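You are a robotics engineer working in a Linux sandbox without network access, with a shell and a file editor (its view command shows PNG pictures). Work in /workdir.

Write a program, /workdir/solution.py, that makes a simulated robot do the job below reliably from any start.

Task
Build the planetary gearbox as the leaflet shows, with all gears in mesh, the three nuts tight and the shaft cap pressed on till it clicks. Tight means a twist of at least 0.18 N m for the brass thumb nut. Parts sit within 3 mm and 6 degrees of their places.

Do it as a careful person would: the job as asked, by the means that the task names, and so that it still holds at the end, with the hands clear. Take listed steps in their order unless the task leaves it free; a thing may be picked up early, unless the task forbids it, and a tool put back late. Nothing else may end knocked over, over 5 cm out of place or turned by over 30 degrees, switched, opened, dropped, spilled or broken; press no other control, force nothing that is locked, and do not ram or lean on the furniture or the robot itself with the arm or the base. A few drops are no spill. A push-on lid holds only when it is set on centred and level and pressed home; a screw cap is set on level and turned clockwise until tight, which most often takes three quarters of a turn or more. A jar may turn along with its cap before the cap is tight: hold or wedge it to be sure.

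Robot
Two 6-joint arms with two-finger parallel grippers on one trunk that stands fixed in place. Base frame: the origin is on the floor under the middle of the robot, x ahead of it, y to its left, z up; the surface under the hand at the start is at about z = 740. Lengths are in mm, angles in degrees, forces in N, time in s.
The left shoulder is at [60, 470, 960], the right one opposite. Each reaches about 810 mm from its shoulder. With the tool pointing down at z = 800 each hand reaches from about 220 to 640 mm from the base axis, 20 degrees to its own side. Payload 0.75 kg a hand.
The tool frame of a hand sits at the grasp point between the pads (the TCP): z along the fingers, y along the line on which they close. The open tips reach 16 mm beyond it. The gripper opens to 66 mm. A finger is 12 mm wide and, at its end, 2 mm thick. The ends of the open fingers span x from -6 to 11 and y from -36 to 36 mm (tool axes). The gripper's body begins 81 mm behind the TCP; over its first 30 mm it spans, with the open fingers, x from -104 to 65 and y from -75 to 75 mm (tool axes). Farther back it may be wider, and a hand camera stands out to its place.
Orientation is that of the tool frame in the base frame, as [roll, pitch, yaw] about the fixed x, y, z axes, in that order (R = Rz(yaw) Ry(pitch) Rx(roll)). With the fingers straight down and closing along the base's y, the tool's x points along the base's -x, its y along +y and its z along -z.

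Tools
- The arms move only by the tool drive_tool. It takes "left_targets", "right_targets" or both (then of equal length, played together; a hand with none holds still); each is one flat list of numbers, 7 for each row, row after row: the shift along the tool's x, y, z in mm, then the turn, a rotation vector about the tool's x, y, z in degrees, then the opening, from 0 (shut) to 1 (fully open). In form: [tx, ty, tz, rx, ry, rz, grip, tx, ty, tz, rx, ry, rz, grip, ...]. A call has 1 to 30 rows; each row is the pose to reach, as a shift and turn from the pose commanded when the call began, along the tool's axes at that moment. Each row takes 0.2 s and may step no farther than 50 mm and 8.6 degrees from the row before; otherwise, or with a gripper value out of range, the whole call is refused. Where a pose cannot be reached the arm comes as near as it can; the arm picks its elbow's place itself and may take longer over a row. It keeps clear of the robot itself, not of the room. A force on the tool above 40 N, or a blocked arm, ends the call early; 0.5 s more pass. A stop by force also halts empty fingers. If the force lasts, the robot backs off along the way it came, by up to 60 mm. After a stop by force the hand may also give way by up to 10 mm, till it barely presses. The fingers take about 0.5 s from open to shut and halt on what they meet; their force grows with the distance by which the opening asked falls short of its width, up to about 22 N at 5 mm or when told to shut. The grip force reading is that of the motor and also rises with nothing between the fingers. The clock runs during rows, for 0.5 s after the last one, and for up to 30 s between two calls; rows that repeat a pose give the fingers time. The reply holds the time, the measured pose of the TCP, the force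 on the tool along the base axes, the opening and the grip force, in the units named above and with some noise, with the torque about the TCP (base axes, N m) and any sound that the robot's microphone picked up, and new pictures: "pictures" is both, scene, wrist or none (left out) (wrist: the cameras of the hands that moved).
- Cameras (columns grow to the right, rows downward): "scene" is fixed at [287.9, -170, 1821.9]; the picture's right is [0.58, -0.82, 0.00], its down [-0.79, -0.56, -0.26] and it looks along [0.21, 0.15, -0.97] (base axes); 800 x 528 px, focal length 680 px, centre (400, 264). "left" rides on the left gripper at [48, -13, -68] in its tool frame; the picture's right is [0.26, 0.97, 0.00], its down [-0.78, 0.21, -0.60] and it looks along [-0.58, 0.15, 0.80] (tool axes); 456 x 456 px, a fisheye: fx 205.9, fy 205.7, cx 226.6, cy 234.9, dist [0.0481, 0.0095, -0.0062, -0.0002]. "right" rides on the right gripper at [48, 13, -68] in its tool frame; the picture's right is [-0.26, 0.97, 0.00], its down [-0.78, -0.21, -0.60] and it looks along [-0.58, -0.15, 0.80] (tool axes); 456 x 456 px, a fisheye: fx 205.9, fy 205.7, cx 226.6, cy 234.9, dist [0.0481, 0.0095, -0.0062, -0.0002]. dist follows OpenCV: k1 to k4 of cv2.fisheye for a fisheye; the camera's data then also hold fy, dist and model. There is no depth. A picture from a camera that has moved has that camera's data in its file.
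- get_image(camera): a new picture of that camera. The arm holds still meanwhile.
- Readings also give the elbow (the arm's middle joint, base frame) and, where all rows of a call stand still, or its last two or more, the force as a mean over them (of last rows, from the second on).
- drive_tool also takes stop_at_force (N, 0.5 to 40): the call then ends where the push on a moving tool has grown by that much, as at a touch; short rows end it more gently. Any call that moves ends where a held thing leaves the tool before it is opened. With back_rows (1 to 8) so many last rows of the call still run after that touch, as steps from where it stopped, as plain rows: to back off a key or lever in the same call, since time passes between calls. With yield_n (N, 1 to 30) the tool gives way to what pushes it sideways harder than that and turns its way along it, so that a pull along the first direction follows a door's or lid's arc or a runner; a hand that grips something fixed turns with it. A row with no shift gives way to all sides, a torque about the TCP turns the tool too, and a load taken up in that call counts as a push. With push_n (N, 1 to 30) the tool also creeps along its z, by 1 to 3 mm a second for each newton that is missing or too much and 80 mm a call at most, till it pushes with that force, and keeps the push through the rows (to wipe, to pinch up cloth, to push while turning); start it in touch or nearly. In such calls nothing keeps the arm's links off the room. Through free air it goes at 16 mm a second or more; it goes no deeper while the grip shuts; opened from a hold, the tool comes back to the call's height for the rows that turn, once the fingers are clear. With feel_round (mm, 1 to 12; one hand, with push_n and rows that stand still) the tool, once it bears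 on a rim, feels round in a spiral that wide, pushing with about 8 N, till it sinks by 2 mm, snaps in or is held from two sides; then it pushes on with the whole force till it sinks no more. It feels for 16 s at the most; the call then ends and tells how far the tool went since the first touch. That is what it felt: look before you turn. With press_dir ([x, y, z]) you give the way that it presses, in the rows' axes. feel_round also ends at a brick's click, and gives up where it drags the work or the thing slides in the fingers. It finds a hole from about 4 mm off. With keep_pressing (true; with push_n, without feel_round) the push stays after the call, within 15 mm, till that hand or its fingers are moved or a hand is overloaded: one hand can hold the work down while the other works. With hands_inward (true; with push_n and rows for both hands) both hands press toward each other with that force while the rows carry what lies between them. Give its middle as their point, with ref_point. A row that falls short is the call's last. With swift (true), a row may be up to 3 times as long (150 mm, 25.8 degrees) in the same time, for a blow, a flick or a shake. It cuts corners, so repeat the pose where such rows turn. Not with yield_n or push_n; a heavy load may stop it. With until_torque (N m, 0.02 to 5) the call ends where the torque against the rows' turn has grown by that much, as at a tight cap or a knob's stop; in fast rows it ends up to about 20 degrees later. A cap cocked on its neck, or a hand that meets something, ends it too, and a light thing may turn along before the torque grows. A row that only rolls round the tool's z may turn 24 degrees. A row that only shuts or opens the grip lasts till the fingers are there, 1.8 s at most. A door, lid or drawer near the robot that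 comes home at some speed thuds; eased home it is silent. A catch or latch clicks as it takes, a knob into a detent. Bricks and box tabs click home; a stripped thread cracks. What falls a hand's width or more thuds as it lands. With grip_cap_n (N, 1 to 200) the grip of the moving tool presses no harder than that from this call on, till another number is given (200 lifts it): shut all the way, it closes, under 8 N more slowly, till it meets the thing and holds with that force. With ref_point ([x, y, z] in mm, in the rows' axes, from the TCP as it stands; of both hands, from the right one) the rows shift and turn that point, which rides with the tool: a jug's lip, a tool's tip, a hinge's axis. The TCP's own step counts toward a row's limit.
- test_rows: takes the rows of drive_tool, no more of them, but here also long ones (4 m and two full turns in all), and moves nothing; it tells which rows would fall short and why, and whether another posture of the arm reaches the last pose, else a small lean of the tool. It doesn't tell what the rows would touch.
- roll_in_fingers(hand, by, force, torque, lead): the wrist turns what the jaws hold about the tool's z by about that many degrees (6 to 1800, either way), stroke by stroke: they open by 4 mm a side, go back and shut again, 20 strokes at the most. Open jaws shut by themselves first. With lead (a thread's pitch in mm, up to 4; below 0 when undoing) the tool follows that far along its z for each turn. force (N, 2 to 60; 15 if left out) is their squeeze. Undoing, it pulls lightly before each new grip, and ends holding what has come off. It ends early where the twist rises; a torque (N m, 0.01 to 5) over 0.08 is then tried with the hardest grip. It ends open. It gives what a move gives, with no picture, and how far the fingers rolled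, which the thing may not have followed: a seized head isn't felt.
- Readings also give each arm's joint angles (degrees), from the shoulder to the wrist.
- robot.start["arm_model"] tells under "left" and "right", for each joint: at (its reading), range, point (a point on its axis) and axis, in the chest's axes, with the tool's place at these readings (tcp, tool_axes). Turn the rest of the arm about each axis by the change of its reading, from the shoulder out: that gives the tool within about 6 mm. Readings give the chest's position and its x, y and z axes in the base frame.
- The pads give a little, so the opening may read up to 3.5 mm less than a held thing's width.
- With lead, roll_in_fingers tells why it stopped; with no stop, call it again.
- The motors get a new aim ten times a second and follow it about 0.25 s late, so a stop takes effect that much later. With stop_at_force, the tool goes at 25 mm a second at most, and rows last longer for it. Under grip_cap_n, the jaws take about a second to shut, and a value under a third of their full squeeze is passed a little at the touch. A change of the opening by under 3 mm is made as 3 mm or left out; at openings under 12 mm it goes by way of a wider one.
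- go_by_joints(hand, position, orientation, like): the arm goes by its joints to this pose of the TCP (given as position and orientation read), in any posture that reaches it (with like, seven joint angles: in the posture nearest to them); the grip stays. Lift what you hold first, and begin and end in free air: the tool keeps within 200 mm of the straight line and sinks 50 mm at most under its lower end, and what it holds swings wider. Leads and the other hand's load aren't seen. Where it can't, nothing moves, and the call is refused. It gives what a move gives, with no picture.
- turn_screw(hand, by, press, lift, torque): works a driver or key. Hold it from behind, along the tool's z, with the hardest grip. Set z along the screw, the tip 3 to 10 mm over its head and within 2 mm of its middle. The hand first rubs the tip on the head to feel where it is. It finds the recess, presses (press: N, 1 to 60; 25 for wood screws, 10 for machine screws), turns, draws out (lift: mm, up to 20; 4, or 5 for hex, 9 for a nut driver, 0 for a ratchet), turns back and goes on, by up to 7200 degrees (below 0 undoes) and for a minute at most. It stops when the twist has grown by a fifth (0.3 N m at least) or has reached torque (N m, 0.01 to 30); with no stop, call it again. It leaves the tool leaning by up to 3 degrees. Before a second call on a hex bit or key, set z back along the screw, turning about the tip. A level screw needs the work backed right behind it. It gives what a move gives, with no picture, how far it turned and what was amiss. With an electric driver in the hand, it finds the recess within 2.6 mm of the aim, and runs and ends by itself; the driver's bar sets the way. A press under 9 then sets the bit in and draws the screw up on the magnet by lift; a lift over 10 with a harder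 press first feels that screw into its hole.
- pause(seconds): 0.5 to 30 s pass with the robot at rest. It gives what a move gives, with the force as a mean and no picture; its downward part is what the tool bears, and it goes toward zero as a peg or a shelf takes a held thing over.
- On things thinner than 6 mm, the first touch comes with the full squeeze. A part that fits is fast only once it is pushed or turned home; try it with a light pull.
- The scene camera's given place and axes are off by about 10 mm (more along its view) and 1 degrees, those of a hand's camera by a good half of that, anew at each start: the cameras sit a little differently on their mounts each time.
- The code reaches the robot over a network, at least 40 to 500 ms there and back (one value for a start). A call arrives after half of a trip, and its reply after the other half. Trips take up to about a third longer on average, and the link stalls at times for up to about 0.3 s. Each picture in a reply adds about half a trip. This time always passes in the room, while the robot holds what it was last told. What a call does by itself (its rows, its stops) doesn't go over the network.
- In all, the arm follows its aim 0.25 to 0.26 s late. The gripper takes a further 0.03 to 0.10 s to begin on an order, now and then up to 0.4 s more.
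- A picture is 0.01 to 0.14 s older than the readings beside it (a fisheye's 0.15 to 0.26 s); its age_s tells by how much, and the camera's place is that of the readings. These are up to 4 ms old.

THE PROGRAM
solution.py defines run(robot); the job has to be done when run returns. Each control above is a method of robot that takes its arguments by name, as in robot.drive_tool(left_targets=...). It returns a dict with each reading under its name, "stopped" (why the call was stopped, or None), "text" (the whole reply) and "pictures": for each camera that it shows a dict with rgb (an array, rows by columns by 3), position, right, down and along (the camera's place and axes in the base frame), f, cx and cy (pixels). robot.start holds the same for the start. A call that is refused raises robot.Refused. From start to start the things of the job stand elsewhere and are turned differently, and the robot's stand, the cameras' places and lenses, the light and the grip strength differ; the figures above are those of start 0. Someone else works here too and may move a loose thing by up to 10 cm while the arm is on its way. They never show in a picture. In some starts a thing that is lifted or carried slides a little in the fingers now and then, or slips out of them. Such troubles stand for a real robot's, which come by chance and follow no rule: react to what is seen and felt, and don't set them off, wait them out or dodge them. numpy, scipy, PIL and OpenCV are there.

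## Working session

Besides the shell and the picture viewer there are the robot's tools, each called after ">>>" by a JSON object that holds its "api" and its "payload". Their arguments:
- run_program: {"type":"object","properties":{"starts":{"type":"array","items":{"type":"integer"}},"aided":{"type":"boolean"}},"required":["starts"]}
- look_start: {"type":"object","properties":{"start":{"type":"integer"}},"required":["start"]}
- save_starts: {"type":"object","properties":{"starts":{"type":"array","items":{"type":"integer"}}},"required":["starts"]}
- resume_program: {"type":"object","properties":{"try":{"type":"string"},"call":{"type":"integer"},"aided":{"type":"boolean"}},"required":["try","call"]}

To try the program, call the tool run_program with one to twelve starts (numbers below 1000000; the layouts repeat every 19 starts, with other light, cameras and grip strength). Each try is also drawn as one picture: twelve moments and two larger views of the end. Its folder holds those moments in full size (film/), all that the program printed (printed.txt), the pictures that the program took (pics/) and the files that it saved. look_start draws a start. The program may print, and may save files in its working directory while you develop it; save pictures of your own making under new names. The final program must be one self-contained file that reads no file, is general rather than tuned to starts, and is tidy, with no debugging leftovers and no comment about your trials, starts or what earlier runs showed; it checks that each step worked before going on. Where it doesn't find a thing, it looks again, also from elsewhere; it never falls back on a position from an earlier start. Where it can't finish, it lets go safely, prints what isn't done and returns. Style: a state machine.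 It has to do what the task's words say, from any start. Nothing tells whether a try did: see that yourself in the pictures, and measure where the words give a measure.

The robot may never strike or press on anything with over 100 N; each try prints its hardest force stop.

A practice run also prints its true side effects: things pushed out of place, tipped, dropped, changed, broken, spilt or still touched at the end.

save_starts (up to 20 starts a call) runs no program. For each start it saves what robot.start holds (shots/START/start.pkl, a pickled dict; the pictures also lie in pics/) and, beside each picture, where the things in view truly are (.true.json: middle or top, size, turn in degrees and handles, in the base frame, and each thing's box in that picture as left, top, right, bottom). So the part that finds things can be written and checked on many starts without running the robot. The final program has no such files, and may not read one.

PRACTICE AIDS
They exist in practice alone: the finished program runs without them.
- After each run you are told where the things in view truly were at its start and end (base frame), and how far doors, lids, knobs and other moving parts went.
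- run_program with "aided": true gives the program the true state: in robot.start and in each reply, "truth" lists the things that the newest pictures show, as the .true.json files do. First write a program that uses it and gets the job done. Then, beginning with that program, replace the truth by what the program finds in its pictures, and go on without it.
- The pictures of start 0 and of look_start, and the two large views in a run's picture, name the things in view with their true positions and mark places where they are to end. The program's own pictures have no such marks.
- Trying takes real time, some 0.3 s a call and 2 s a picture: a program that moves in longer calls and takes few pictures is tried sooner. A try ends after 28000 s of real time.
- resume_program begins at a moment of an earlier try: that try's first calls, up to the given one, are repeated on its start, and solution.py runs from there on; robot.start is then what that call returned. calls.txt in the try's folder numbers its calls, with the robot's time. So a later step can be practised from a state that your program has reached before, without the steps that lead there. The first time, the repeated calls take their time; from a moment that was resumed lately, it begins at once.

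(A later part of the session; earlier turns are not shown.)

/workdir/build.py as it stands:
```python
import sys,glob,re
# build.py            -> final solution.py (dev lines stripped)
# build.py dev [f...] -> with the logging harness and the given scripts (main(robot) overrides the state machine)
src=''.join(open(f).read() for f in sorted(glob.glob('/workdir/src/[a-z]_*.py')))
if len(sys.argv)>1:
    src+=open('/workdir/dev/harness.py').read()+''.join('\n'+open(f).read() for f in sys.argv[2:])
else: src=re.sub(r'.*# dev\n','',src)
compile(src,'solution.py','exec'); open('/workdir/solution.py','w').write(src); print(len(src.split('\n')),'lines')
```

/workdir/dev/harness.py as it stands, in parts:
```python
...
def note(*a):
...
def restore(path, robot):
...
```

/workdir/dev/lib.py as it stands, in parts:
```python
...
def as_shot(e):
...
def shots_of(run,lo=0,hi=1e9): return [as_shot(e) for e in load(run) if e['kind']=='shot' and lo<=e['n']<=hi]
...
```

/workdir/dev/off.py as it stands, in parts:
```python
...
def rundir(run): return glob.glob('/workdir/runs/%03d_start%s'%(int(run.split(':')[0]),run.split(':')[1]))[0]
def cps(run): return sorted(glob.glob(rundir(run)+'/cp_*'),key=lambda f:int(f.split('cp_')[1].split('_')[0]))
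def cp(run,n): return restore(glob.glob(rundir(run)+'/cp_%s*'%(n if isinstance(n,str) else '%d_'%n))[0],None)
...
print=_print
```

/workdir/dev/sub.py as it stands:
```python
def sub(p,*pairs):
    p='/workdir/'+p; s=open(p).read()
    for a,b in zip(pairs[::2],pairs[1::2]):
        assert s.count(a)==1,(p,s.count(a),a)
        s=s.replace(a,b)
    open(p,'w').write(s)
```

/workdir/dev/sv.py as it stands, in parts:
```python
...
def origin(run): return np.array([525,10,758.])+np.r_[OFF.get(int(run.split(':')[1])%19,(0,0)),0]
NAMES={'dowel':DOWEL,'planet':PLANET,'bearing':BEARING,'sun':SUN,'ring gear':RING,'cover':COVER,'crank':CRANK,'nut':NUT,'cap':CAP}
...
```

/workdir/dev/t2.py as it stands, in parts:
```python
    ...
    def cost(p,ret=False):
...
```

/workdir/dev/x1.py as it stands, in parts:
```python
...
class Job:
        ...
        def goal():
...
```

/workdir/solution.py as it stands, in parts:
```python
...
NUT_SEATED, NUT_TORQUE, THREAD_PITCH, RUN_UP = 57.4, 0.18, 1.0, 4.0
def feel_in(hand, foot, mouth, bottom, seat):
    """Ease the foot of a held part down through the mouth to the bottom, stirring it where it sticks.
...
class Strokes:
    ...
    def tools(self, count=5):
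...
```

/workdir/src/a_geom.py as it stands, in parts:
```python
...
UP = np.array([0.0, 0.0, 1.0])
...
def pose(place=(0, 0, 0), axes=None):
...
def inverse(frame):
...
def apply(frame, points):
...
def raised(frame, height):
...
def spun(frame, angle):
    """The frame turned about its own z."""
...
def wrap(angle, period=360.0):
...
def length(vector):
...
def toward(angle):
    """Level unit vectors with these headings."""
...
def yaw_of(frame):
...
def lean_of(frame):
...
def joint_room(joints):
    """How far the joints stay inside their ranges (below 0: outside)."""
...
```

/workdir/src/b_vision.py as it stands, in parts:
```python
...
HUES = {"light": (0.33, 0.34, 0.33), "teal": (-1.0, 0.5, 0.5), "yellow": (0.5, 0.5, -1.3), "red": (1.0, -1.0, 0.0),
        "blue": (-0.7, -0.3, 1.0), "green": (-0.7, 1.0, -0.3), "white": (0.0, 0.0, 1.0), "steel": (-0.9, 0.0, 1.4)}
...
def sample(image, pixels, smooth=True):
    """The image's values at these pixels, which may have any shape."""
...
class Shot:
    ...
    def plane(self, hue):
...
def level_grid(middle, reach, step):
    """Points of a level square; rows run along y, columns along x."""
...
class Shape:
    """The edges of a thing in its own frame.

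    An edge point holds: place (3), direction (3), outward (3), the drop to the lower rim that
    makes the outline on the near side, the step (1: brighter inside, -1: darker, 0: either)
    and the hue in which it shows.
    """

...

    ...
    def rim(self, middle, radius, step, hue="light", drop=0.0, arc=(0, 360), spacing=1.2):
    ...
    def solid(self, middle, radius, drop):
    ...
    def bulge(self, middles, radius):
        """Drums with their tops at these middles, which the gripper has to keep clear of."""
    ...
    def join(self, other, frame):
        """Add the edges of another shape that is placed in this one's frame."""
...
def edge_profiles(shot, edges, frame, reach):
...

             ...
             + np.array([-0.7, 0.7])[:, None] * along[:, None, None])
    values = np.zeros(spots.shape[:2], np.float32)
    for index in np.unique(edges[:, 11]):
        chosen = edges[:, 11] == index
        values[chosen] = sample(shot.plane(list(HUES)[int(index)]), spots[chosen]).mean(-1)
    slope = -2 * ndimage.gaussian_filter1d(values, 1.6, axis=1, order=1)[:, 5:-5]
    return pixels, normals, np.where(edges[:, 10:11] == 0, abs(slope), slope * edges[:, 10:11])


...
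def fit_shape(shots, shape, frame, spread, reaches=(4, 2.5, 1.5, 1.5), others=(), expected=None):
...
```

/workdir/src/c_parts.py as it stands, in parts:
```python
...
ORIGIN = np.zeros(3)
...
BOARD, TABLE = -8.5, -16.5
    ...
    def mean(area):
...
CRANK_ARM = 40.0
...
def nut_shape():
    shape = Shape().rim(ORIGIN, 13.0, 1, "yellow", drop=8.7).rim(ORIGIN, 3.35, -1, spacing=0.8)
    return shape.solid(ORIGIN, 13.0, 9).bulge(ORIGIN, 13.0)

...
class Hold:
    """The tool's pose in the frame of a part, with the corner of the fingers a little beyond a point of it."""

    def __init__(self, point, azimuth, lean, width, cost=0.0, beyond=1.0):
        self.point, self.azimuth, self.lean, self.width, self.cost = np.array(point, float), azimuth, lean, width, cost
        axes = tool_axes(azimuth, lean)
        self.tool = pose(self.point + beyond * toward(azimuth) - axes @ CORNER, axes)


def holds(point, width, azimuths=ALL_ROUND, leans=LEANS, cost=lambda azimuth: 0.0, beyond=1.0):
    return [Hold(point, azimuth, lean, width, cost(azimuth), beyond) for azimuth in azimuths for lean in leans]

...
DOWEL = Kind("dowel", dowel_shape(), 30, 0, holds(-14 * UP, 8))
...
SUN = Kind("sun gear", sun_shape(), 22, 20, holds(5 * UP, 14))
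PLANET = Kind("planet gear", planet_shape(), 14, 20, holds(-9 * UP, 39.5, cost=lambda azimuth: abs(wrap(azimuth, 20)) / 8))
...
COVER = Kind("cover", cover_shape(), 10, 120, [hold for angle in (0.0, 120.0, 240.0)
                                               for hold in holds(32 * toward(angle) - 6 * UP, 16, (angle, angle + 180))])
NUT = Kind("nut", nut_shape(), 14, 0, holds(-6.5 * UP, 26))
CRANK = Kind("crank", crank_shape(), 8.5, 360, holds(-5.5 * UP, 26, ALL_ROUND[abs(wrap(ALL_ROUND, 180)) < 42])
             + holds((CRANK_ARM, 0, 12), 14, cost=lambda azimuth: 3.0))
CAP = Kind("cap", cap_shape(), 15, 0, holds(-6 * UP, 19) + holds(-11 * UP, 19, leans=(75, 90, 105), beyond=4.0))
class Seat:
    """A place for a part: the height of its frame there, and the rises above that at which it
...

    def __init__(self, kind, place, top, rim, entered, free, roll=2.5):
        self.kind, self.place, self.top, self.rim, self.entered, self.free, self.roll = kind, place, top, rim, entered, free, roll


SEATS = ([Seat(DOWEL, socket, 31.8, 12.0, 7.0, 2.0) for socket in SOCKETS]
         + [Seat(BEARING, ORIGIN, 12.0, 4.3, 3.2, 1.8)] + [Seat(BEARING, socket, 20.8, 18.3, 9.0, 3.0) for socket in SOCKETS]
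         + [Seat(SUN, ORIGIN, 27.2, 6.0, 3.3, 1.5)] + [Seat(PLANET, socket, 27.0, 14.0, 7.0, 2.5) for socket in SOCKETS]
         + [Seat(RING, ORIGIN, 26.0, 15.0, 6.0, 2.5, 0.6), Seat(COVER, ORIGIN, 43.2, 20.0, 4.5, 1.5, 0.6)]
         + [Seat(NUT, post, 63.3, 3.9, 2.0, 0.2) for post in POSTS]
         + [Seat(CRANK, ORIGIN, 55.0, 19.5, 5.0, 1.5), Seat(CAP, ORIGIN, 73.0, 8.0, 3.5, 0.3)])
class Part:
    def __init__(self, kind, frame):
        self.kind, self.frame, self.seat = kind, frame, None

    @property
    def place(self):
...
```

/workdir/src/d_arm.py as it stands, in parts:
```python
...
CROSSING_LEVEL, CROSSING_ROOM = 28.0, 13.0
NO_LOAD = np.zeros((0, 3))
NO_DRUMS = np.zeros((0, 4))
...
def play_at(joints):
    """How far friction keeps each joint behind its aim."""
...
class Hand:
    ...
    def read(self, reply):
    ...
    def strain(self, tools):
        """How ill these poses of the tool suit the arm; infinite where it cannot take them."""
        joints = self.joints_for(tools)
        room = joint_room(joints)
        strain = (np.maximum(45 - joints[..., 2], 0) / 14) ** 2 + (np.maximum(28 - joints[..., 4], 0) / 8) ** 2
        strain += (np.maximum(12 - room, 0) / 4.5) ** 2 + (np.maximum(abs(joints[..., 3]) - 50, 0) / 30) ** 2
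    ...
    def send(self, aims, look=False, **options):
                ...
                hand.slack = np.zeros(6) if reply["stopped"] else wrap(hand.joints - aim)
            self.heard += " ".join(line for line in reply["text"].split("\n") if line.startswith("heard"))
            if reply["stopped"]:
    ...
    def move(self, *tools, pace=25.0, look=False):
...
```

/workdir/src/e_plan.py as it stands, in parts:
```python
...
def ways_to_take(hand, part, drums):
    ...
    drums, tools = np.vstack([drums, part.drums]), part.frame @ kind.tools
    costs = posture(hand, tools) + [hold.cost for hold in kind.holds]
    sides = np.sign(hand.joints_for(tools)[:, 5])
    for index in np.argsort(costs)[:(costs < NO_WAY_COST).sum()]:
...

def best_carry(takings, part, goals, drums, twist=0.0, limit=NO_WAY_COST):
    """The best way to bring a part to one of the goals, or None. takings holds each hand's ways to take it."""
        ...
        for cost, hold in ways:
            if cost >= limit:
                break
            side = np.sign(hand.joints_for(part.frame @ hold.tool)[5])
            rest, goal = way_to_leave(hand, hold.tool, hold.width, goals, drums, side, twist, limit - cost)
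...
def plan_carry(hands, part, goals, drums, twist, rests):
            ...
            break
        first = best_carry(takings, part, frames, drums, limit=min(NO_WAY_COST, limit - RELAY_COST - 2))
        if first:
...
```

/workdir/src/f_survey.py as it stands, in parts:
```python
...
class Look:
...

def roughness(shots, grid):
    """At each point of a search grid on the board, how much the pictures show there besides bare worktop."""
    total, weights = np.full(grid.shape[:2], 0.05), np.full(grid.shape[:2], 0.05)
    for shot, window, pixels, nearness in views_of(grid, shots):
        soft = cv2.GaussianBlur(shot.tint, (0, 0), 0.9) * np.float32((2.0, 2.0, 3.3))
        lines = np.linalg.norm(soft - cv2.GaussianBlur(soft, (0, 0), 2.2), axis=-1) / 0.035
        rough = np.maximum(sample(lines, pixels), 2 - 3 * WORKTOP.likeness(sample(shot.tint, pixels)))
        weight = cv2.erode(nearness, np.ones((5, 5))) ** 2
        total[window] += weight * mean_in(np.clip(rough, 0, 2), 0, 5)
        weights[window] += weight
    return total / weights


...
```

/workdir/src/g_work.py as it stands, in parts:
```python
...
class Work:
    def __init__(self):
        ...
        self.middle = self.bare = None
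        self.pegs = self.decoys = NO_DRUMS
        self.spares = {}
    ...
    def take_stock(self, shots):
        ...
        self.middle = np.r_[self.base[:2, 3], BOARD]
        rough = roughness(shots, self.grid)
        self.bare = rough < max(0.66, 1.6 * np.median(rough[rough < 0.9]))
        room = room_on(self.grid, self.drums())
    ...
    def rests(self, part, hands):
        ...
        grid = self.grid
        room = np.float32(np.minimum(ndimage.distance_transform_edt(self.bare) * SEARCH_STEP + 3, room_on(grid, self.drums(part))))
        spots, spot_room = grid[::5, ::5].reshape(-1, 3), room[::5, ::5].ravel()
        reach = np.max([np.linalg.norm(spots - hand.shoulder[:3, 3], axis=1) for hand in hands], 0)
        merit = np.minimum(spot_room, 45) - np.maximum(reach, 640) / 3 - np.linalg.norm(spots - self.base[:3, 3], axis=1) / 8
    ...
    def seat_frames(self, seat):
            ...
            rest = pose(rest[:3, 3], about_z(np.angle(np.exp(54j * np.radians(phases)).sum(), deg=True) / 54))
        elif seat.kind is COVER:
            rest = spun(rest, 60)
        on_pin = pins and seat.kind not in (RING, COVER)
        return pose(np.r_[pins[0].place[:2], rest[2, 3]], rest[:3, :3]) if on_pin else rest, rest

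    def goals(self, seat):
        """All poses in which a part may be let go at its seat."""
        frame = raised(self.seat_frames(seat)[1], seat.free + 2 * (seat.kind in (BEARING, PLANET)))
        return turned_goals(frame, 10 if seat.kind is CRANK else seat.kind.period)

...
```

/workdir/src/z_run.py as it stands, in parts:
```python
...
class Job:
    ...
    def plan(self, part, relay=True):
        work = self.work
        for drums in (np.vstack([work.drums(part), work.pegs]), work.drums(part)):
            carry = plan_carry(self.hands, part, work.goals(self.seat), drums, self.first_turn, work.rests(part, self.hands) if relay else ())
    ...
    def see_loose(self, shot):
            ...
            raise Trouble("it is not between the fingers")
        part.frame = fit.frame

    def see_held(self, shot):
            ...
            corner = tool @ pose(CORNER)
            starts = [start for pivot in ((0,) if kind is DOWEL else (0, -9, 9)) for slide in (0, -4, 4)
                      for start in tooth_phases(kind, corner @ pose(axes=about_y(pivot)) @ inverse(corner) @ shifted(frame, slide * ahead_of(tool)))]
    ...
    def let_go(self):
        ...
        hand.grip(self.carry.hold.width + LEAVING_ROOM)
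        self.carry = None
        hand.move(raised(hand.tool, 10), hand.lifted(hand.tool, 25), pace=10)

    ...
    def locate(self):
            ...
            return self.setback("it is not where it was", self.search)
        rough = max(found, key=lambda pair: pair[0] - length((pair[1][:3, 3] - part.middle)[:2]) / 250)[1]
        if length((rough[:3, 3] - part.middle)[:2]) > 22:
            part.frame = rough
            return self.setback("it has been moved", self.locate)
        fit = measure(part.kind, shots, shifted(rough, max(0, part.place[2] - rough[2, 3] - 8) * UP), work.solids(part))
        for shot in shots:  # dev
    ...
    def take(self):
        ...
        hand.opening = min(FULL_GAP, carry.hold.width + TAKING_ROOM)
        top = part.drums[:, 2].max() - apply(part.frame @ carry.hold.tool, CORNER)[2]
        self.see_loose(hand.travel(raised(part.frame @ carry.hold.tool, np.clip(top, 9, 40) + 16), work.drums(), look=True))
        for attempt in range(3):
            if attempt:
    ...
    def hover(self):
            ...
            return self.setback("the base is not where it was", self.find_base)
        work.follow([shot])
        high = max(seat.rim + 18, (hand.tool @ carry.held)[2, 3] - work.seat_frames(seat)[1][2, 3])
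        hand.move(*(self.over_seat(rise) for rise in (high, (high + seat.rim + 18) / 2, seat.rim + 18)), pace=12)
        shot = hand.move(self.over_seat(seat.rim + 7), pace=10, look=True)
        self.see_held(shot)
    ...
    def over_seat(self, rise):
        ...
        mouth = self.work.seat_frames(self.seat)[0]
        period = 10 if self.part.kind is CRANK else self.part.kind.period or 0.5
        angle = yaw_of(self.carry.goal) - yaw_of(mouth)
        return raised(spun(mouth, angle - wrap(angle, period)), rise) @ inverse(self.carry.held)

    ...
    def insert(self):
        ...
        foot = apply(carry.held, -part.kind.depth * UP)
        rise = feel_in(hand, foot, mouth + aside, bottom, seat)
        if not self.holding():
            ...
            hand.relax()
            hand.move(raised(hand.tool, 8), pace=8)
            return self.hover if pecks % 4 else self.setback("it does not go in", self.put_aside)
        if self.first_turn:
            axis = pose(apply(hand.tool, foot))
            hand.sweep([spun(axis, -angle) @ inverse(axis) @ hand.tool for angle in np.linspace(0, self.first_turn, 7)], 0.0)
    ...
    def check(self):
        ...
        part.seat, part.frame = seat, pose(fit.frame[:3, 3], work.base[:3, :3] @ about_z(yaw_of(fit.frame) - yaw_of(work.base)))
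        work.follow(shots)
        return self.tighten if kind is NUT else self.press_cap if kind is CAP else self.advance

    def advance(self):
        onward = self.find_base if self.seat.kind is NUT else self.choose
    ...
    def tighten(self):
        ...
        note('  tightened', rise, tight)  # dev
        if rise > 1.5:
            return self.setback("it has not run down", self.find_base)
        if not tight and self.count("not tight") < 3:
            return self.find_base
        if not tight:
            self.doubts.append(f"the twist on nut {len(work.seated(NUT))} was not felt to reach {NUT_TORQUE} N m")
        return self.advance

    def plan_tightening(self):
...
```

```bash
cd /workdir/dev
sed -n '/^def true_parts/,$p' sv.py | head -20; cat > ev.py <<'E'
from off import *
def things(sh):
    t=sh.e['truth']; return t['things'] if isinstance(t,dict) else t
def events(runs,kinds):
    for run in runs:
        L=[e for e in load(run) if e['kind']=='shot']
        N=open(rundir(run)+'/notes.txt').read().split('\n')
        C={int(c.split('cp_')[1].split('_')[0]):c for c in cps(run) if 'locate' in c}
        for l in N:
            if ' measured ' in l:
                n=int(l.split()[0]); c=max(k for k in C if k<n)
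                step=int([x for x in N if x.startswith('%4d == locate'%c)][-1].split()[3])
                if SEATS[step].kind in kinds:
                    yield run,n,restore(C[c],None),[as_shot(e) for e in L if c<e['n']<=n][-3:],[as_shot(e) for e in L if n<e['n']<=n+22]
def truth_of(run,shots,kind,place):
    c=[t for sh in shots for t in things(sh) if any(k in t['name'] and v is kind for k,v in NAMES.items())]
    c=[t for t in c if length((t['centre']-origin(run)-place)[:2])<25]
    return c[-1] if c else None
R50=['50:%d'%s for s in (0,1,2,3,4,5,7,8,11,14,15,16)]
E
cat > ev1.py <<'E'
from ev import *
import sys
old=edge_profiles
def edge_profiles2(shot, edges, frame, reach):
    pixels,normals,slope=old(shot,edges,frame,reach)
    either=(edges[:,10]==0)&(edges[:,11]!=0)
    if either.any():
        e=edges[either].copy(); e[:,11]=0
        slope[either]=np.hypot(slope[either],W*old(shot,e,frame,reach)[2])
    return pixels,normals,slope
import off
off.edge_profiles=edge_profiles2
def nut(step,top=False):
    s=Shape().rim(ORIGIN, 13.0, step, "yellow", drop=8.7).rim(ORIGIN, 3.35, -1, spacing=0.8)
    return s.solid(ORIGIN, 13.0, 9).bulge(ORIGIN, 13.0)
V=[('old',nut(1),0),('any0',nut(0),0),('any.5',nut(0),.5),('any1',nut(0),1)]
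for run,n,job,shots,after in events(R50,[NUT]):
    part=job.part; found=sight(NUT,shots,part.middle,130,job.work.taken(part))
    rough=max(found, key=lambda pair: pair[0] - length((pair[1][:3, 3] - part.middle)[:2]) / 250)[1]
    t=truth_of(run,shots,NUT,rough[:3,3]); out=[]
    for name,shape,W in V:
        NUT.shape=shape
        fit=measure(NUT,shots,rough,job.work.solids(part))
        near=fit_shape(after[:1],shape,fit.frame,(0.01,0.01,2,2,2,.3))
        mid=apply(fit.frame,-7*UP)
        out.append('%.2f/%.2f l%2.0f z%4.1f'%(fit.share,near.share,lean_of(fit.frame),mid[2]-(t['centre'][2]-757) if t else 0))
    print(run,n,t and t['tilt'],' | '.join(out))
E
time python3 ev1.py
```

```text
def true_parts(run):
    O=origin(run); out=[]
    for t in all_truth(run):
        k=[v for n,v in NAMES.items() if n in t['name']]
        if not k: continue
        k=k[0]; top=np.array(t['centre'],float)-O
        top[2]+={DOWEL:15,PLANET:7,BEARING:3.5,SUN:-9,RING:7,COVER:5,CRANK:-8.5,NUT:7,CAP:7.5}[k]
        if k is COVER: top[0]+=19
        if k is CRANK: top-=16.5*toward(t['yaw'])
        out.append((k,top,t['tilt']))
    return out
50:1 614 0 0.78/0.55 l 0 z-1.0 | 0.79/0.60 l 0 z-1.1 | 0.96/0.68 l 0 z-1.1 | 0.92/0.73 l 0 z-1.3
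50:1 645 0 0.86/0.98 l 0 z-0.5 | 0.86/0.98 l 0 z-0.5 | 0.91/0.95 l 0 z-0.9 | 0.92/0.94 l 0 z-1.1
50:1 679 0 0.92/0.49 l 0 z-0.2 | 0.92/0.60 l 0 z-0.2 | 0.92/0.83 l 0 z-0.4 | 0.90/0.90 l 0 z-0.8
50:2 611 0 0.93/0.95 l 0 z-0.4 | 0.93/0.95 l 0 z-0.4 | 0.92/0.95 l 0 z-0.4 | 0.87/0.93 l 0 z-0.6
50:2 644 0 0.73/0.82 l 0 z-0.4 | 0.75/0.80 l 0 z-0.7 | 0.88/0.79 l 0 z-2.1 | 0.88/0.74 l 0 z-2.7
50:2 680 0 0.91/0.83 l 0 z-0.2 | 0.91/0.83 l 0 z-0.2 | 0.90/0.85 l 0 z-0.5 | 0.88/0.76 l 0 z-0.6
50:2 714 None 0.89/0.65 l 0 z 0.0 | 0.89/0.65 l 0 z 0.0 | 0.84/0.98 l 0 z 0.0 | 0.82/0.87 l 0 z 0.0
50:3 630 0 0.58/0.38 l 0 z-2.4 | 0.69/0.61 l 0 z-3.5 | 0.76/0.63 l 0 z-3.3 | 0.79/0.67 l 0 z-3.2
50:3 666 0 0.94/0.93 l 0 z-0.4 | 0.94/0.93 l 0 z-0.4 | 0.94/0.93 l 0 z-0.4 | 0.86/0.96 l 0 z-0.5
50:3 695 None 0.96/0.43 l 0 z 0.0 | 0.96/0.65 l 0 z 0.0 | 0.94/0.67 l 0 z 0.0 | 0.87/0.59 l 0 z 0.0
50:3 720 None 0.36/0.38 l32 z 0.0 | 0.35/0.38 l32 z 0.0 | 0.34/0.39 l32 z 0.0 | 0.36/0.49 l 0 z 0.0
50:4 623 0 0.98/0.99 l 0 z-0.3 | 0.98/0.99 l 0 z-0.3 | 0.97/1.00 l 0 z-0.4 | 0.88/0.99 l 0 z-0.6
50:4 648 0 0.58/0.40 l 0 z-0.4 | 0.75/0.80 l12 z-0.8 | 0.88/0.78 l 0 z-1.7 | 0.86/0.94 l 0 z-1.9
50:4 686 0 0.99/0.93 l 0 z-0.1 | 0.99/0.93 l 0 z-0.1 | 0.94/0.90 l 0 z-0.0 | 0.90/0.90 l 0 z-0.1
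50:4 724 None 0.96/0.72 l 0 z 0.0 | 0.96/0.72 l 0 z 0.0 | 0.92/0.76 l 0 z 0.0 | 0.88/0.54 l 0 z 0.0
50:5 726 0 0.60/1.00 l 0 z-1.7 | 0.71/0.82 l11 z-1.6 | 0.89/0.81 l 0 z-2.5 | 0.84/0.70 l 0 z-3.2
50:5 762 0 0.92/0.61 l 0 z-0.1 | 0.92/0.71 l 0 z-0.1 | 0.93/0.83 l 0 z-0.4 | 0.87/0.77 l 0 z-0.8
50:5 768 0 0.50/1.00 l 0 z-1.7 | 0.69/0.99 l 0 z-3.2 | 0.85/1.00 l 0 z-2.2 | 0.83/0.96 l 0 z-2.5
50:5 803 None 0.97/1.00 l 0 z 0.0 | 0.97/1.00 l 0 z 0.0 | 0.88/0.91 l 0 z 0.0 | 0.86/0.87 l 0 z 0.0
50:5 829 None 0.80/0.99 l 0 z 0.0 | 0.80/0.99 l 0 z 0.0 | 0.83/0.98 l 0 z 0.0 | 0.82/0.96 l 0 z 0.0
50:7 575 0 0.43/0.86 l 0 z 0.6 | 0.60/0.98 l 0 z-2.3 | 0.69/0.89 l 0 z-1.8 | 0.73/0.76 l 0 z-1.2
50:7 579 0 0.96/0.36 l 0 z-0.2 | 0.96/0.61 l 0 z-0.2 | 0.91/0.60 l 0 z-0.3 | 0.82/0.79 l 0 z-0.6
50:7 611 0 0.51/0.41 l11 z 0.1 | 0.67/0.59 l 0 z-1.6 | 0.80/0.61 l 0 z-1.6 | 0.82/0.73 l 0 z-1.6
50:7 617 0 0.51/0.29 l 0 z-0.0 | 0.66/0.54 l 0 z-1.8 | 0.81/0.60 l 0 z-1.6 | 0.87/0.71 l 0 z-1.5
50:7 623 0 0.47/0.31 l 0 z-0.4 | 0.69/0.62 l 0 z-1.8 | 0.81/0.57 l 0 z-1.8 | 0.85/0.74 l 0 z-1.8
50:7 629 0 0.51/0.46 l12 z-0.5 | 0.67/0.54 l 0 z-1.6 | 0.77/0.74 l 0 z-1.4 | 0.84/0.61 l 0 z-1.2
50:7 671 None 0.86/0.97 l 0 z 0.0 | 0.86/0.97 l 0 z 0.0 | 0.87/0.94 l 0 z 0.0 | 0.89/0.94 l 0 z 0.0
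50:7 697 0 0.71/0.84 l 0 z-1.8 | 0.76/0.84 l 0 z-1.9 | 0.90/0.81 l 0 z-2.4 | 0.91/0.69 l 0 z-2.7
50:8 538 0 0.74/0.66 l 0 z-0.5 | 0.74/0.65 l 0 z-0.7 | 0.81/0.61 l 0 z-1.3 | 0.81/0.59 l 0 z-1.7
50:8 578 0 0.92/0.73 l 0 z-0.5 | 0.92/0.73 l 0 z-0.5 | 0.95/0.83 l 0 z-0.8 | 0.94/0.82 l 0 z-1.0
50:8 619 None 0.95/0.94 l39 z 0.0 | 0.95/0.94 l39 z 0.0 | 0.99/0.93 l37 z 0.0 | 0.96/0.88 l38 z 0.0
50:14 570 0 0.42/0.93 l 0 z 0.5 | 0.67/1.00 l 0 z-3.6 | 0.71/0.76 l 0 z-2.8 | 0.80/0.70 l 0 z-2.1
50:14 578 0 0.51/0.74 l12 z 2.6 | 0.72/0.98 l 0 z-3.7 | 0.75/1.00 l 0 z-3.0 | 0.73/0.93 l 0 z-2.8
50:14 582 0 0.94/0.87 l 0 z 0.6 | 0.94/0.87 l 0 z 0.6 | 0.95/1.00 l 0 z 0.3 | 0.89/0.96 l 0 z-0.1
50:14 607 0 0.76/1.00 l 0 z-1.2 | 0.82/0.98 l 0 z-1.5 | 0.92/0.91 l 0 z-2.2 | 0.89/0.73 l 0 z-2.4
50:14 638 0 0.62/0.59 l 0 z-1.3 | 0.73/0.71 l 0 z-2.5 | 0.83/0.77 l 0 z-2.4 | 0.81/0.67 l 0 z-2.4
50:14 676 None 0.92/0.85 l 0 z 0.0 | 0.92/0.85 l 0 z 0.0 | 0.85/0.90 l 0 z 0.0 | 0.79/0.93 l 0 z 0.0
50:14 702 0 0.66/0.96 l 0 z-2.1 | 0.75/0.95 l 0 z-2.4 | 0.88/0.95 l 0 z-3.0 | 0.85/0.89 l 0 z-3.1
50:15 569 0 0.85/0.91 l 0 z-0.9 | 0.85/0.91 l 0 z-0.9 | 0.90/0.98 l 0 z-0.7 | 0.84/0.91 l 0 z-0.8
50:15 594 0 0.64/0.55 l 0 z-1.1 | 0.69/0.65 l 0 z-1.2 | 0.88/0.80 l 0 z-1.5 | 0.85/0.79 l 0 z-1.6
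50:15 630 16 0.88/0.87 l11 z-0.9 | 0.88/0.87 l11 z-0.9 | 0.85/0.72 l16 z-1.2 | 0.86/0.57 l17 z-1.2
50:15 671 0 0.89/0.78 l 0 z-0.7 | 0.89/0.78 l 0 z-0.7 | 0.92/0.80 l 0 z-0.8 | 0.90/0.96 l 0 z-1.0
real	1m22.947s
user	1m27.179s
sys	0m0.311s
```

```bash
cd /workdir && python3 - <<'E'
exec(open('dev/sub.py').read())
sub('src/b_vision.py','''    values = np.zeros(spots.shape[:2], np.float32)
    for index in np.unique(edges[:, 11]):
        chosen = edges[:, 11] == index
        values[chosen] = sample(shot.plane(list(HUES)[int(index)]), spots[chosen]).mean(-1)
    slope = -2 * ndimage.gaussian_filter1d(values, 1.6, axis=1, order=1)[:, 5:-5]
    return pixels, normals, np.where(edges[:, 10:11] == 0, abs(slope), slope * edges[:, 10:11])
''','''
    def slope(hue, chosen):
        return -2 * ndimage.gaussian_filter1d(sample(shot.plane(hue), spots[chosen]).mean(-1), 1.6, axis=1, order=1)[:, 5:-5]
    slopes = np.zeros((len(edges), len(across) - 10), np.float32)
    for step, index in np.unique(edges[:, 10:], axis=0):
        chosen, hue = (edges[:, 10:] == (step, index)).all(1), list(HUES)[int(index)]
        slopes[chosen] = step * slope(hue, chosen) if step else np.hypot(slope(hue, chosen), slope("light", chosen) / 2)
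    return pixels, normals, slopes
''','the step (1: brighter inside, -1: darker, 0: either)','the step (1: brighter inside, -1: darker, 0: any change)')
sub('src/c_parts.py','rim(ORIGIN, 13.0, 1, "yellow", drop=8.7)','rim(ORIGIN, 13.0, 0, "yellow", drop=8.7)',
'''    """The tool's pose in the frame of a part, with the corner of the fingers a little beyond a point of it."""

    def __init__(self, point, azimuth, lean, width, cost=0.0, beyond=1.0):
        self.point, self.azimuth, self.lean, self.width, self.cost = np.array(point, float), azimuth, lean, width, cost
''','''    """The tool's pose in the frame of a part, with the corner of the fingers a little beyond a point of it.

    wobble is what it costs to seat the part in a hold that lets it pivot.
    """

    def __init__(self, point, azimuth, lean, width, cost=0.0, beyond=1.0, wobble=0.0):
        self.point, self.azimuth, self.lean, self.width = np.array(point, float), azimuth, lean, width
        self.cost, self.wobble = cost, wobble
''','''cost=lambda azimuth: 0.0, beyond=1.0):
    return [Hold(point, azimuth, lean, width, cost(azimuth), beyond) for''','''cost=lambda azimuth: 0.0, **options):
    return [Hold(point, azimuth, lean, width, cost(azimuth), **options) for''',
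'holds((CRANK_ARM, 0, 12), 14, cost=lambda azimuth: 3.0))','holds((CRANK_ARM, 0, 12), 14, cost=lambda azimuth: 1.5, wobble=28.0))',
'Seat(PLANET, socket, 27.0, 14.0, 7.0, 2.5)','Seat(PLANET, socket, 27.0, 14.0, 11.0, 2.5)',
'''        self.kind, self.frame, self.seat = kind, frame, None
''','''        self.kind, self.frame, self.seat = kind, frame, None
        self.failed_grips = []
''',
'''    def __init__(self, kind, place, top, rim, entered, free, roll=2.5):
        self.kind, self.place, self.top, self.rim, self.entered, self.free, self.roll = kind, place, top, rim, entered, free, roll
''','''    def __init__(self, kind, place, top, rim, entered, free, roll=2.5):
        self.kind, self.place, self.top, self.rim, self.entered, self.free, self.roll = kind, place, top, rim, entered, free, roll
        self.period = 60 if kind is CRANK else kind.period
''')
sub('src/d_arm.py','''NO_LOAD = np''','''BODY_FRONT, BODY_TOP = 200.0, 890.0
GRIPPER_CORNERS = np.array([(0, -75, -90, 1), (0, 75, -90, 1), (-104, 0, -96, 1), (0, 0, 0, 1)]).T
NO_LOAD = np''',
'''        room = joint_room(joints)
''','''        corners = self.given_shoulder @ inverse(self.shoulder) @ tools @ GRIPPER_CORNERS
        off_body = np.maximum(corners[..., 0, :] - BODY_FRONT, corners[..., 2, :] - BODY_TOP).min(-1)
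        room = np.minimum(joint_room(joints), off_body / 2)
''',
'''            self.heard += ''','''            if "out of reach" in reply["text"]:
                self.slack = np.clip(self.slack, -play_at(self.joints), play_at(self.joints))
            self.heard += ''')
sub('src/e_plan.py','''    costs = posture(hand, tools) + [hold.cost for hold in kind.holds]
''','''    costs = posture(hand, tools) + [hold.cost for hold in kind.holds] + sum(10 * (tools[:, :3, 1] @ line) ** 8 for line in part.failed_grips)
''','''def best_carry(takings, part, goals, drums, twist=0.0, limit=NO_WAY_COST):''','''def best_carry(takings, part, goals, drums, twist=0.0, limit=NO_WAY_COST, seating=True):''',
'''            if cost >= limit:
                break
            side''','''            cost += seating * hold.wobble
            if cost >= limit:
                continue
            side''','''limit=min(NO_WAY_COST, limit - RELAY_COST - 2))''','''limit=min(NO_WAY_COST, limit - RELAY_COST - 2), seating=False)''')
sub('src/f_survey.py','''def roughness(shots, grid):
    """At each point of a search grid on the board, how much the pictures show there besides bare worktop."""
    total, weights = np.full(grid.shape[:2], 0.05), np.full(grid.shape[:2], 0.05)
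    for shot, window, pixels, nearness in views_of(grid, shots):
        soft = cv2.GaussianBlur(shot.tint, (0, 0), 0.9) * np.float32((2.0, 2.0, 3.3))
        lines = np.linalg.norm(soft - cv2.GaussianBlur(soft, (0, 0), 2.2), axis=-1) / 0.035
        rough = np.maximum(sample(lines, pixels), 2 - 3 * WORKTOP.likeness(sample(shot.tint, pixels)))
        weight = cv2.erode(nearness, np.ones((5, 5))) ** 2
        total[window] += weight * mean_in(np.clip(rough, 0, 2), 0, 5)
        weights[window] += weight
    return total / weights
''','''def mosaic(shots, grid, values, unseen):
    """At each point of a search grid, the mean of values(picture, pixels) over the pictures that show it."""
    total, weights = np.full(grid.shape[:2], 0.05 * unseen), np.full(grid.shape[:2], 0.05)
    for shot, window, pixels, nearness in views_of(grid, shots):
        weight = cv2.erode(nearness, np.ones((5, 5))) ** 2
        total[window] += weight * values(shot, pixels)
        weights[window] += weight
    return total / weights


def roughness(shot, pixels):
    """How much a picture shows at these pixels of a search grid besides bare worktop."""
    soft = cv2.GaussianBlur(shot.tint, (0, 0), 0.9) * np.float32((2.0, 2.0, 3.3))
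    lines = np.linalg.norm(soft - cv2.GaussianBlur(soft, (0, 0), 2.2), axis=-1) / 0.035
    return mean_in(np.clip(np.maximum(sample(lines, pixels), 2 - 3 * WORKTOP.likeness(sample(shot.tint, pixels))), 0, 2), 0, 5)


def board_edges(shots, grid):
    """Drums along the inside of the board's edges: the first long lines round the base where the tint changes."""
    redness = mosaic(shots, grid, lambda shot, pixels: sample(shot.tint, pixels) @ (1.0, -0.3, 0.0), 0.0)
    middle, ends = len(grid) // 2, []
    for image, reach in ((redness, 150), (redness.T, 60)):
        steps = abs(ndimage.gaussian_filter1d(image[middle - reach:middle + reach], 1.2, axis=1, order=1))
        steps = np.quantile(steps, 0.4, axis=0)
        for side in (-1, 1):
            outward = steps[middle::side]
            ends.append(side * (SEARCH_STEP * np.argmax(outward > 0.45 * outward.max()) - 12))
    corners = grid[middle, middle] + [(ends[i], ends[j], 0) for i, j in ((0, 2), (1, 2), (1, 3), (0, 3), (0, 2))]
    middles = np.vstack([np.linspace(first, second, int(length(second - first) / 10) + 2) for first, second in zip(corners, corners[1:])])
    return np.c_[middles, np.full(len(middles), 15.0)]


def hex_turn(shot, top):
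    """By how many teeth the flats of the sun's hexagon are turned from the x of its top's frame, in a picture from above."""
    flats = np.arange(0.0, 360.0, 60.0) + np.array([[0.0], [20.0], [40.0]])
    outline = toward(flats) + np.linspace(-0.5, 0.5, 7)[:, None, None, None] * toward(flats + 90)
    shifts = level_grid(ORIGIN, 2.1, 0.3).reshape(-1, 1, 1, 1, 3)
    inside, outside = (sample(shot.plane("yellow"), shot.pixels(apply(top, shifts + radius * outline))) for radius in (5.3, 6.5))
    return (inside - outside).mean((1, 3)).max(0).argmax()
''')
sub('src/g_work.py','''        rough = roughness(shots, self.grid)
''','''        rough, self.edges = mosaic(shots, self.grid, roughness, 1.0), board_edges(shots, self.grid)
''','self.pegs = self.decoys = NO_DRUMS','self.pegs = self.edges = self.decoys = NO_DRUMS',
'room_on(grid, self.drums(part))))','room_on(grid, np.vstack([self.drums(part), self.edges]))))',
'''        elif seat.kind is COVER:
            rest = spun(rest, 60)
''','''        elif seat.kind is COVER:
            rest = spun(rest, 60)
        elif seat.kind is CRANK:
            rest = pose(rest[:3, 3], pins[0].frame[:3, :3])
''','turned_goals(frame, 10 if seat.kind is CRANK else seat.kind.period)','turned_goals(frame, seat.period)',
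'''                    part.frame = fit.frame
''','''                    slip = yaw_of(part.frame) - yaw_of(fit.frame)
                    part.frame = spun(fit.frame, slip - wrap(slip, part.kind.period or 1))
''')
sub('src/z_run.py','np.vstack([work.drums(part), work.pegs])','np.vstack([work.drums(part), work.pegs, work.edges])',
'((0,) if kind is DOWEL else (0, -9, 9))','((0, -9, 9) if kind.radius > 15 else (0,))',
'''        self.carry = None
        hand.move(raised''','''        self.carry, self.part.failed_grips = None, []
        hand.move(raised''',
'''        top = part.drums[:, 2].max()''','''        part.failed_grips.append((part.frame @ carry.hold.tool)[:3, 1])
        top = part.drums[:, 2].max()''',
'for attempt in range(3):','for attempt in range(2):',
'''        work.follow([shot])
''','''        work.follow([shot])
        if not np.isfinite(hand.strain(self.over_seat(seat.rim))):
            return self.setback("it has shifted in the fingers", self.hover)
''',
'''        period = 10 if self.part.kind is CRANK else self.part.kind.period or 0.5
        angle = yaw_of(self.carry.goal) - yaw_of(mouth)
        return raised(spun(mouth, angle - wrap(angle, period)), rise)''','''        angle = yaw_of(self.carry.goal) - yaw_of(mouth)
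        return raised(spun(mouth, angle - wrap(angle, self.seat.period or 0.5)), rise)''',
'''        rise = feel_in(''','''        off = apply(hand.tool, foot) - mouth
        if length(off[:2]) > 7 or off[2] < seat.rim:
            return self.setback("it is not above its seat", self.hover)
        rise = feel_in(''',
'''            hand.move(raised(hand.tool, 8), pace=8)
            return''','''            hand.move(raised(hand.tool, 8), pace=8)
            if part.kind is CRANK:
                work.turn_sun(1)
            return''',
'''        work.follow(shots)
''','''        work.follow(shots)
        if kind is COVER:
            work.turn_sun(hex_turn(shots[-1], raised(work.seated(SUN)[0].frame, 30.5)))
''')
sub('src/g_work.py','''    def goals(self, seat):''','''    def turn_sun(self, teeth):
        """Turn the sun's frame on by whole teeth. Its x is taken to point at a flat of the hexagon."""
        sun = self.seated(SUN)[0]
        sun.frame = spun(sun.frame, teeth * SUN.period)

    def goals(self, seat):''')
E
cd dev; cat > bd.py <<'E'
from off import *
for s in (0,1,2,3,4,5,7,8,11,14,15,16):
    run='50:%d'%s
    n=int([c for c in cps(run) if 'survey' in c][0].split('cp_')[1].split('_')[0]); m=int([c for c in cps(run) if 'choose' in c][0].split('cp_')[1].split('_')[0])
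    shots=shots_of(run,n+1,m)
    e=board_edges(shots,level_grid(BOARD*UP,540,2.0))
    print(s,e[:,:2].min(0)-15,e[:,:2].max(0)+15,len(e))
E
python3 bd.py
```

```text
0 [-139. -439.] [179. 441.] 234
1 [-139. -439.] [179. 441.] 234
2 [-139. -439.] [179. 441.] 234
3 [-139. -439.] [179. 441.] 234
4 [-139. -439.] [177. 441.] 234
5 [-139. -439.] [179. 441.] 234
7 [-139. -437.] [181. 441.] 234
8 [-141. -437.] [177. 441.] 232
11 [-139. -323.] [179. 439.] 210
14 [-139. -437.] [181. 441.] 234
15 [-139. -437.] [179. 441.] 232
16 [-139. -437.] [179. 439.] 232
```

```bash
cd /workdir && sed -i 's/np.quantile(steps, 0.4, axis=0)/np.quantile(steps, 0.2, axis=0)/' src/f_survey.py && cd dev && python3 bd.py | awk '{printf "%s; ", $0}'; echo; cat > pl.py <<'E'
from off import *
import off
def upgrade(job,run):
    n=int([c for c in cps(run) if 'survey' in c][0].split('cp_')[1].split('_')[0]); m=int([c for c in cps(run) if 'choose' in c][0].split('cp_')[1].split('_')[0])
    job.work.edges=board_edges(shots_of(run,n+1,m),job.work.grid)
    for p in job.work.parts: p.failed_grips=[]
for s in (1,2,4,5,7,8,14,15):
    run='50:%d'%s
    N=open(rundir(run)+'/notes.txt').read().split('\n')
    n=int([l for l in N if '== locate 16' in l][0].split()[0])
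    job=cp(run,'%d_locate'%n); upgrade(job,run)
    m=[l for l in N if ' measured ' in l and int(l.split()[0])>n][0]
    t=time.time(); c=job.plan(job.part)
    out='%d %s %s %.1f %s w%d %s %.1fs'%(s,job.part.place.round(),c.hand.side,c.cost,'relay'*c.relay,c.hold.width,c.goal[:3,3].round(),time.time()-t)
    if c.relay:
        job.part.frame=c.goal; t=time.time(); c=job.plan(job.part); out+=' -> %s %.1f %s w%d %.1fs'%(c.hand.side,c.cost,'relay'*c.relay,c.hold.width,time.time()-t)
    print(out)
E
python3 pl.py
```

```text
0 [-141. -439.] [177. 441.] 234; 1 [-139. -439.] [177. 441.] 234; 2 [-139. -439.] [177. 441.] 234; 3 [-141. -439.] [177. 441.] 234; 4 [-139. -439.] [179. 441.] 234; 5 [-139. -439.] [177. 441.] 234; 7 [-139. -439.] [177. 441.] 234; 8 [-141. -439.] [177. 441.] 234; 11 [-139. -441.] [179. 439.] 234; 14 [-139. -437.] [179. 441.] 232; 15 [-141. -439.] [177. 441.] 234; 16 [-139. -437.] [177. 439.] 232; 
1 [ 110. -150.    0.] right 11.8 relay w14 [-180.   90.    0.] 18.6s -> right 3.0  w26 0.7s
2 [154. -54.   0.] right 15.3 relay w14 [-80. -90.   0.] 10.0s -> left 2.7  w26 0.9s
4 [ 110. -150.    0.] right 11.9 relay w14 [-190.   10.    0.] 17.0s -> left 2.9  w26 0.5s
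5 [ 110. -150.    0.] right 12.0 relay w14 [ -30. -140.    0.] 19.9s -> left 3.1  w26 0.4s
7 [150. -36.   0.] left 12.8 relay w14 [-200. -200.    0.] 5.8s -> left 2.9  w26 0.6s
8 [ 168. -134.    0.] right 16.3 relay w14 [  20. -140.    0.] 14.9s -> right 3.2  w26 0.4s
14 [ 110. -150.    0.] right 11.6 relay w14 [ -30. -140.    0.] 17.3s -> left 2.7  w26 0.4s
15 [ 110. -150.    0.] right 8.7  w26 [-1. -1. 56.] 0.3s
```

```bash
cd /workdir && python3 - <<'E'
exec(open('dev/sub.py').read())
sub('src/g_work.py','''        reach = np.max(''','''        spots[(abs(spots - self.edges[:, :3].mean(0)) > np.ptp(self.edges[:, :3], axis=0) / 2 + 15)[:, :2].any(1), 2] = TABLE
        reach = np.max(''')
sub('src/z_run.py','''        rough = max(found, key=lambda pair: pair[0] - length((pair[1][:3, 3] - part.middle)[:2]) / 250)[1]
        if length((rough[:3, 3] - part.middle)[:2]) > 22:
            part.frame = rough
            return self.setback("it has been moved", self.locate)
''','''        score, rough = max(found, key=lambda pair: pair[0] - length((pair[1][:3, 3] - part.middle)[:2]) / 250)
        note('  sighted', score, rough[:3, 3])  # dev
        if length((rough[:3, 3] - part.middle)[:2]) > 22:
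            if score < 0.3:
                return self.setback("it is not where it was", self.search)
            part.frame = rough
            return self.setback("it has been moved", self.locate)
''','''        if rise > 1.5:
            return self.setback("it has not run down", self.find_base)
        if not tight and self.count("not tight") < 3:
            return self.find_base
        if not tight:
            self.doubts.append(f"the twist on nut {len(work.seated(NUT))} was not felt to reach {NUT_TORQUE} N m")
        return self.advance
''','''        if rise < 1.5 and tight:
            return self.advance
        if self.count("not tight") < 3:
            return self.find_base
        fault = f"was not felt to reach {NUT_TORQUE} N m" if rise < 1.5 else "has not run down"
        self.doubts.append(f"nut {len(work.seated(NUT))} {fault}")
        return self.advance
''')
E
grep -n "spots, spot_room" src/g_work.py; cat > dev/x55.py <<'E'
MAX_SETBACKS = 5
def main(robot):
    Job.tighten = lambda self: self.advance
    Job.tighten.__name__ = 'tighten'
    job = Job(robot)
    return job.run(job.calibrate)
E
python3 build.py dev dev/x55.py; cd dev; python3 pl.py 2>&1 | head -3
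```

```text
100:        spots, spot_room = grid[::5, ::5].reshape(-1, 3), room[::5, ::5].ravel()
2414 lines
1 [ 110. -150.    0.] right 11.9 relay w14 [-180.   90.   -8.] 18.0s -> right 3.1  w26 0.6s
2 [154. -54.   0.] right 15.3 relay w14 [-80. -90.   0.] 7.7s -> left 2.7  w26 0.8s
4 [ 110. -150.    0.] right 12.0 relay w14 [-190.   10.   -8.] 15.7s -> left 3.0  w26 0.5s
```

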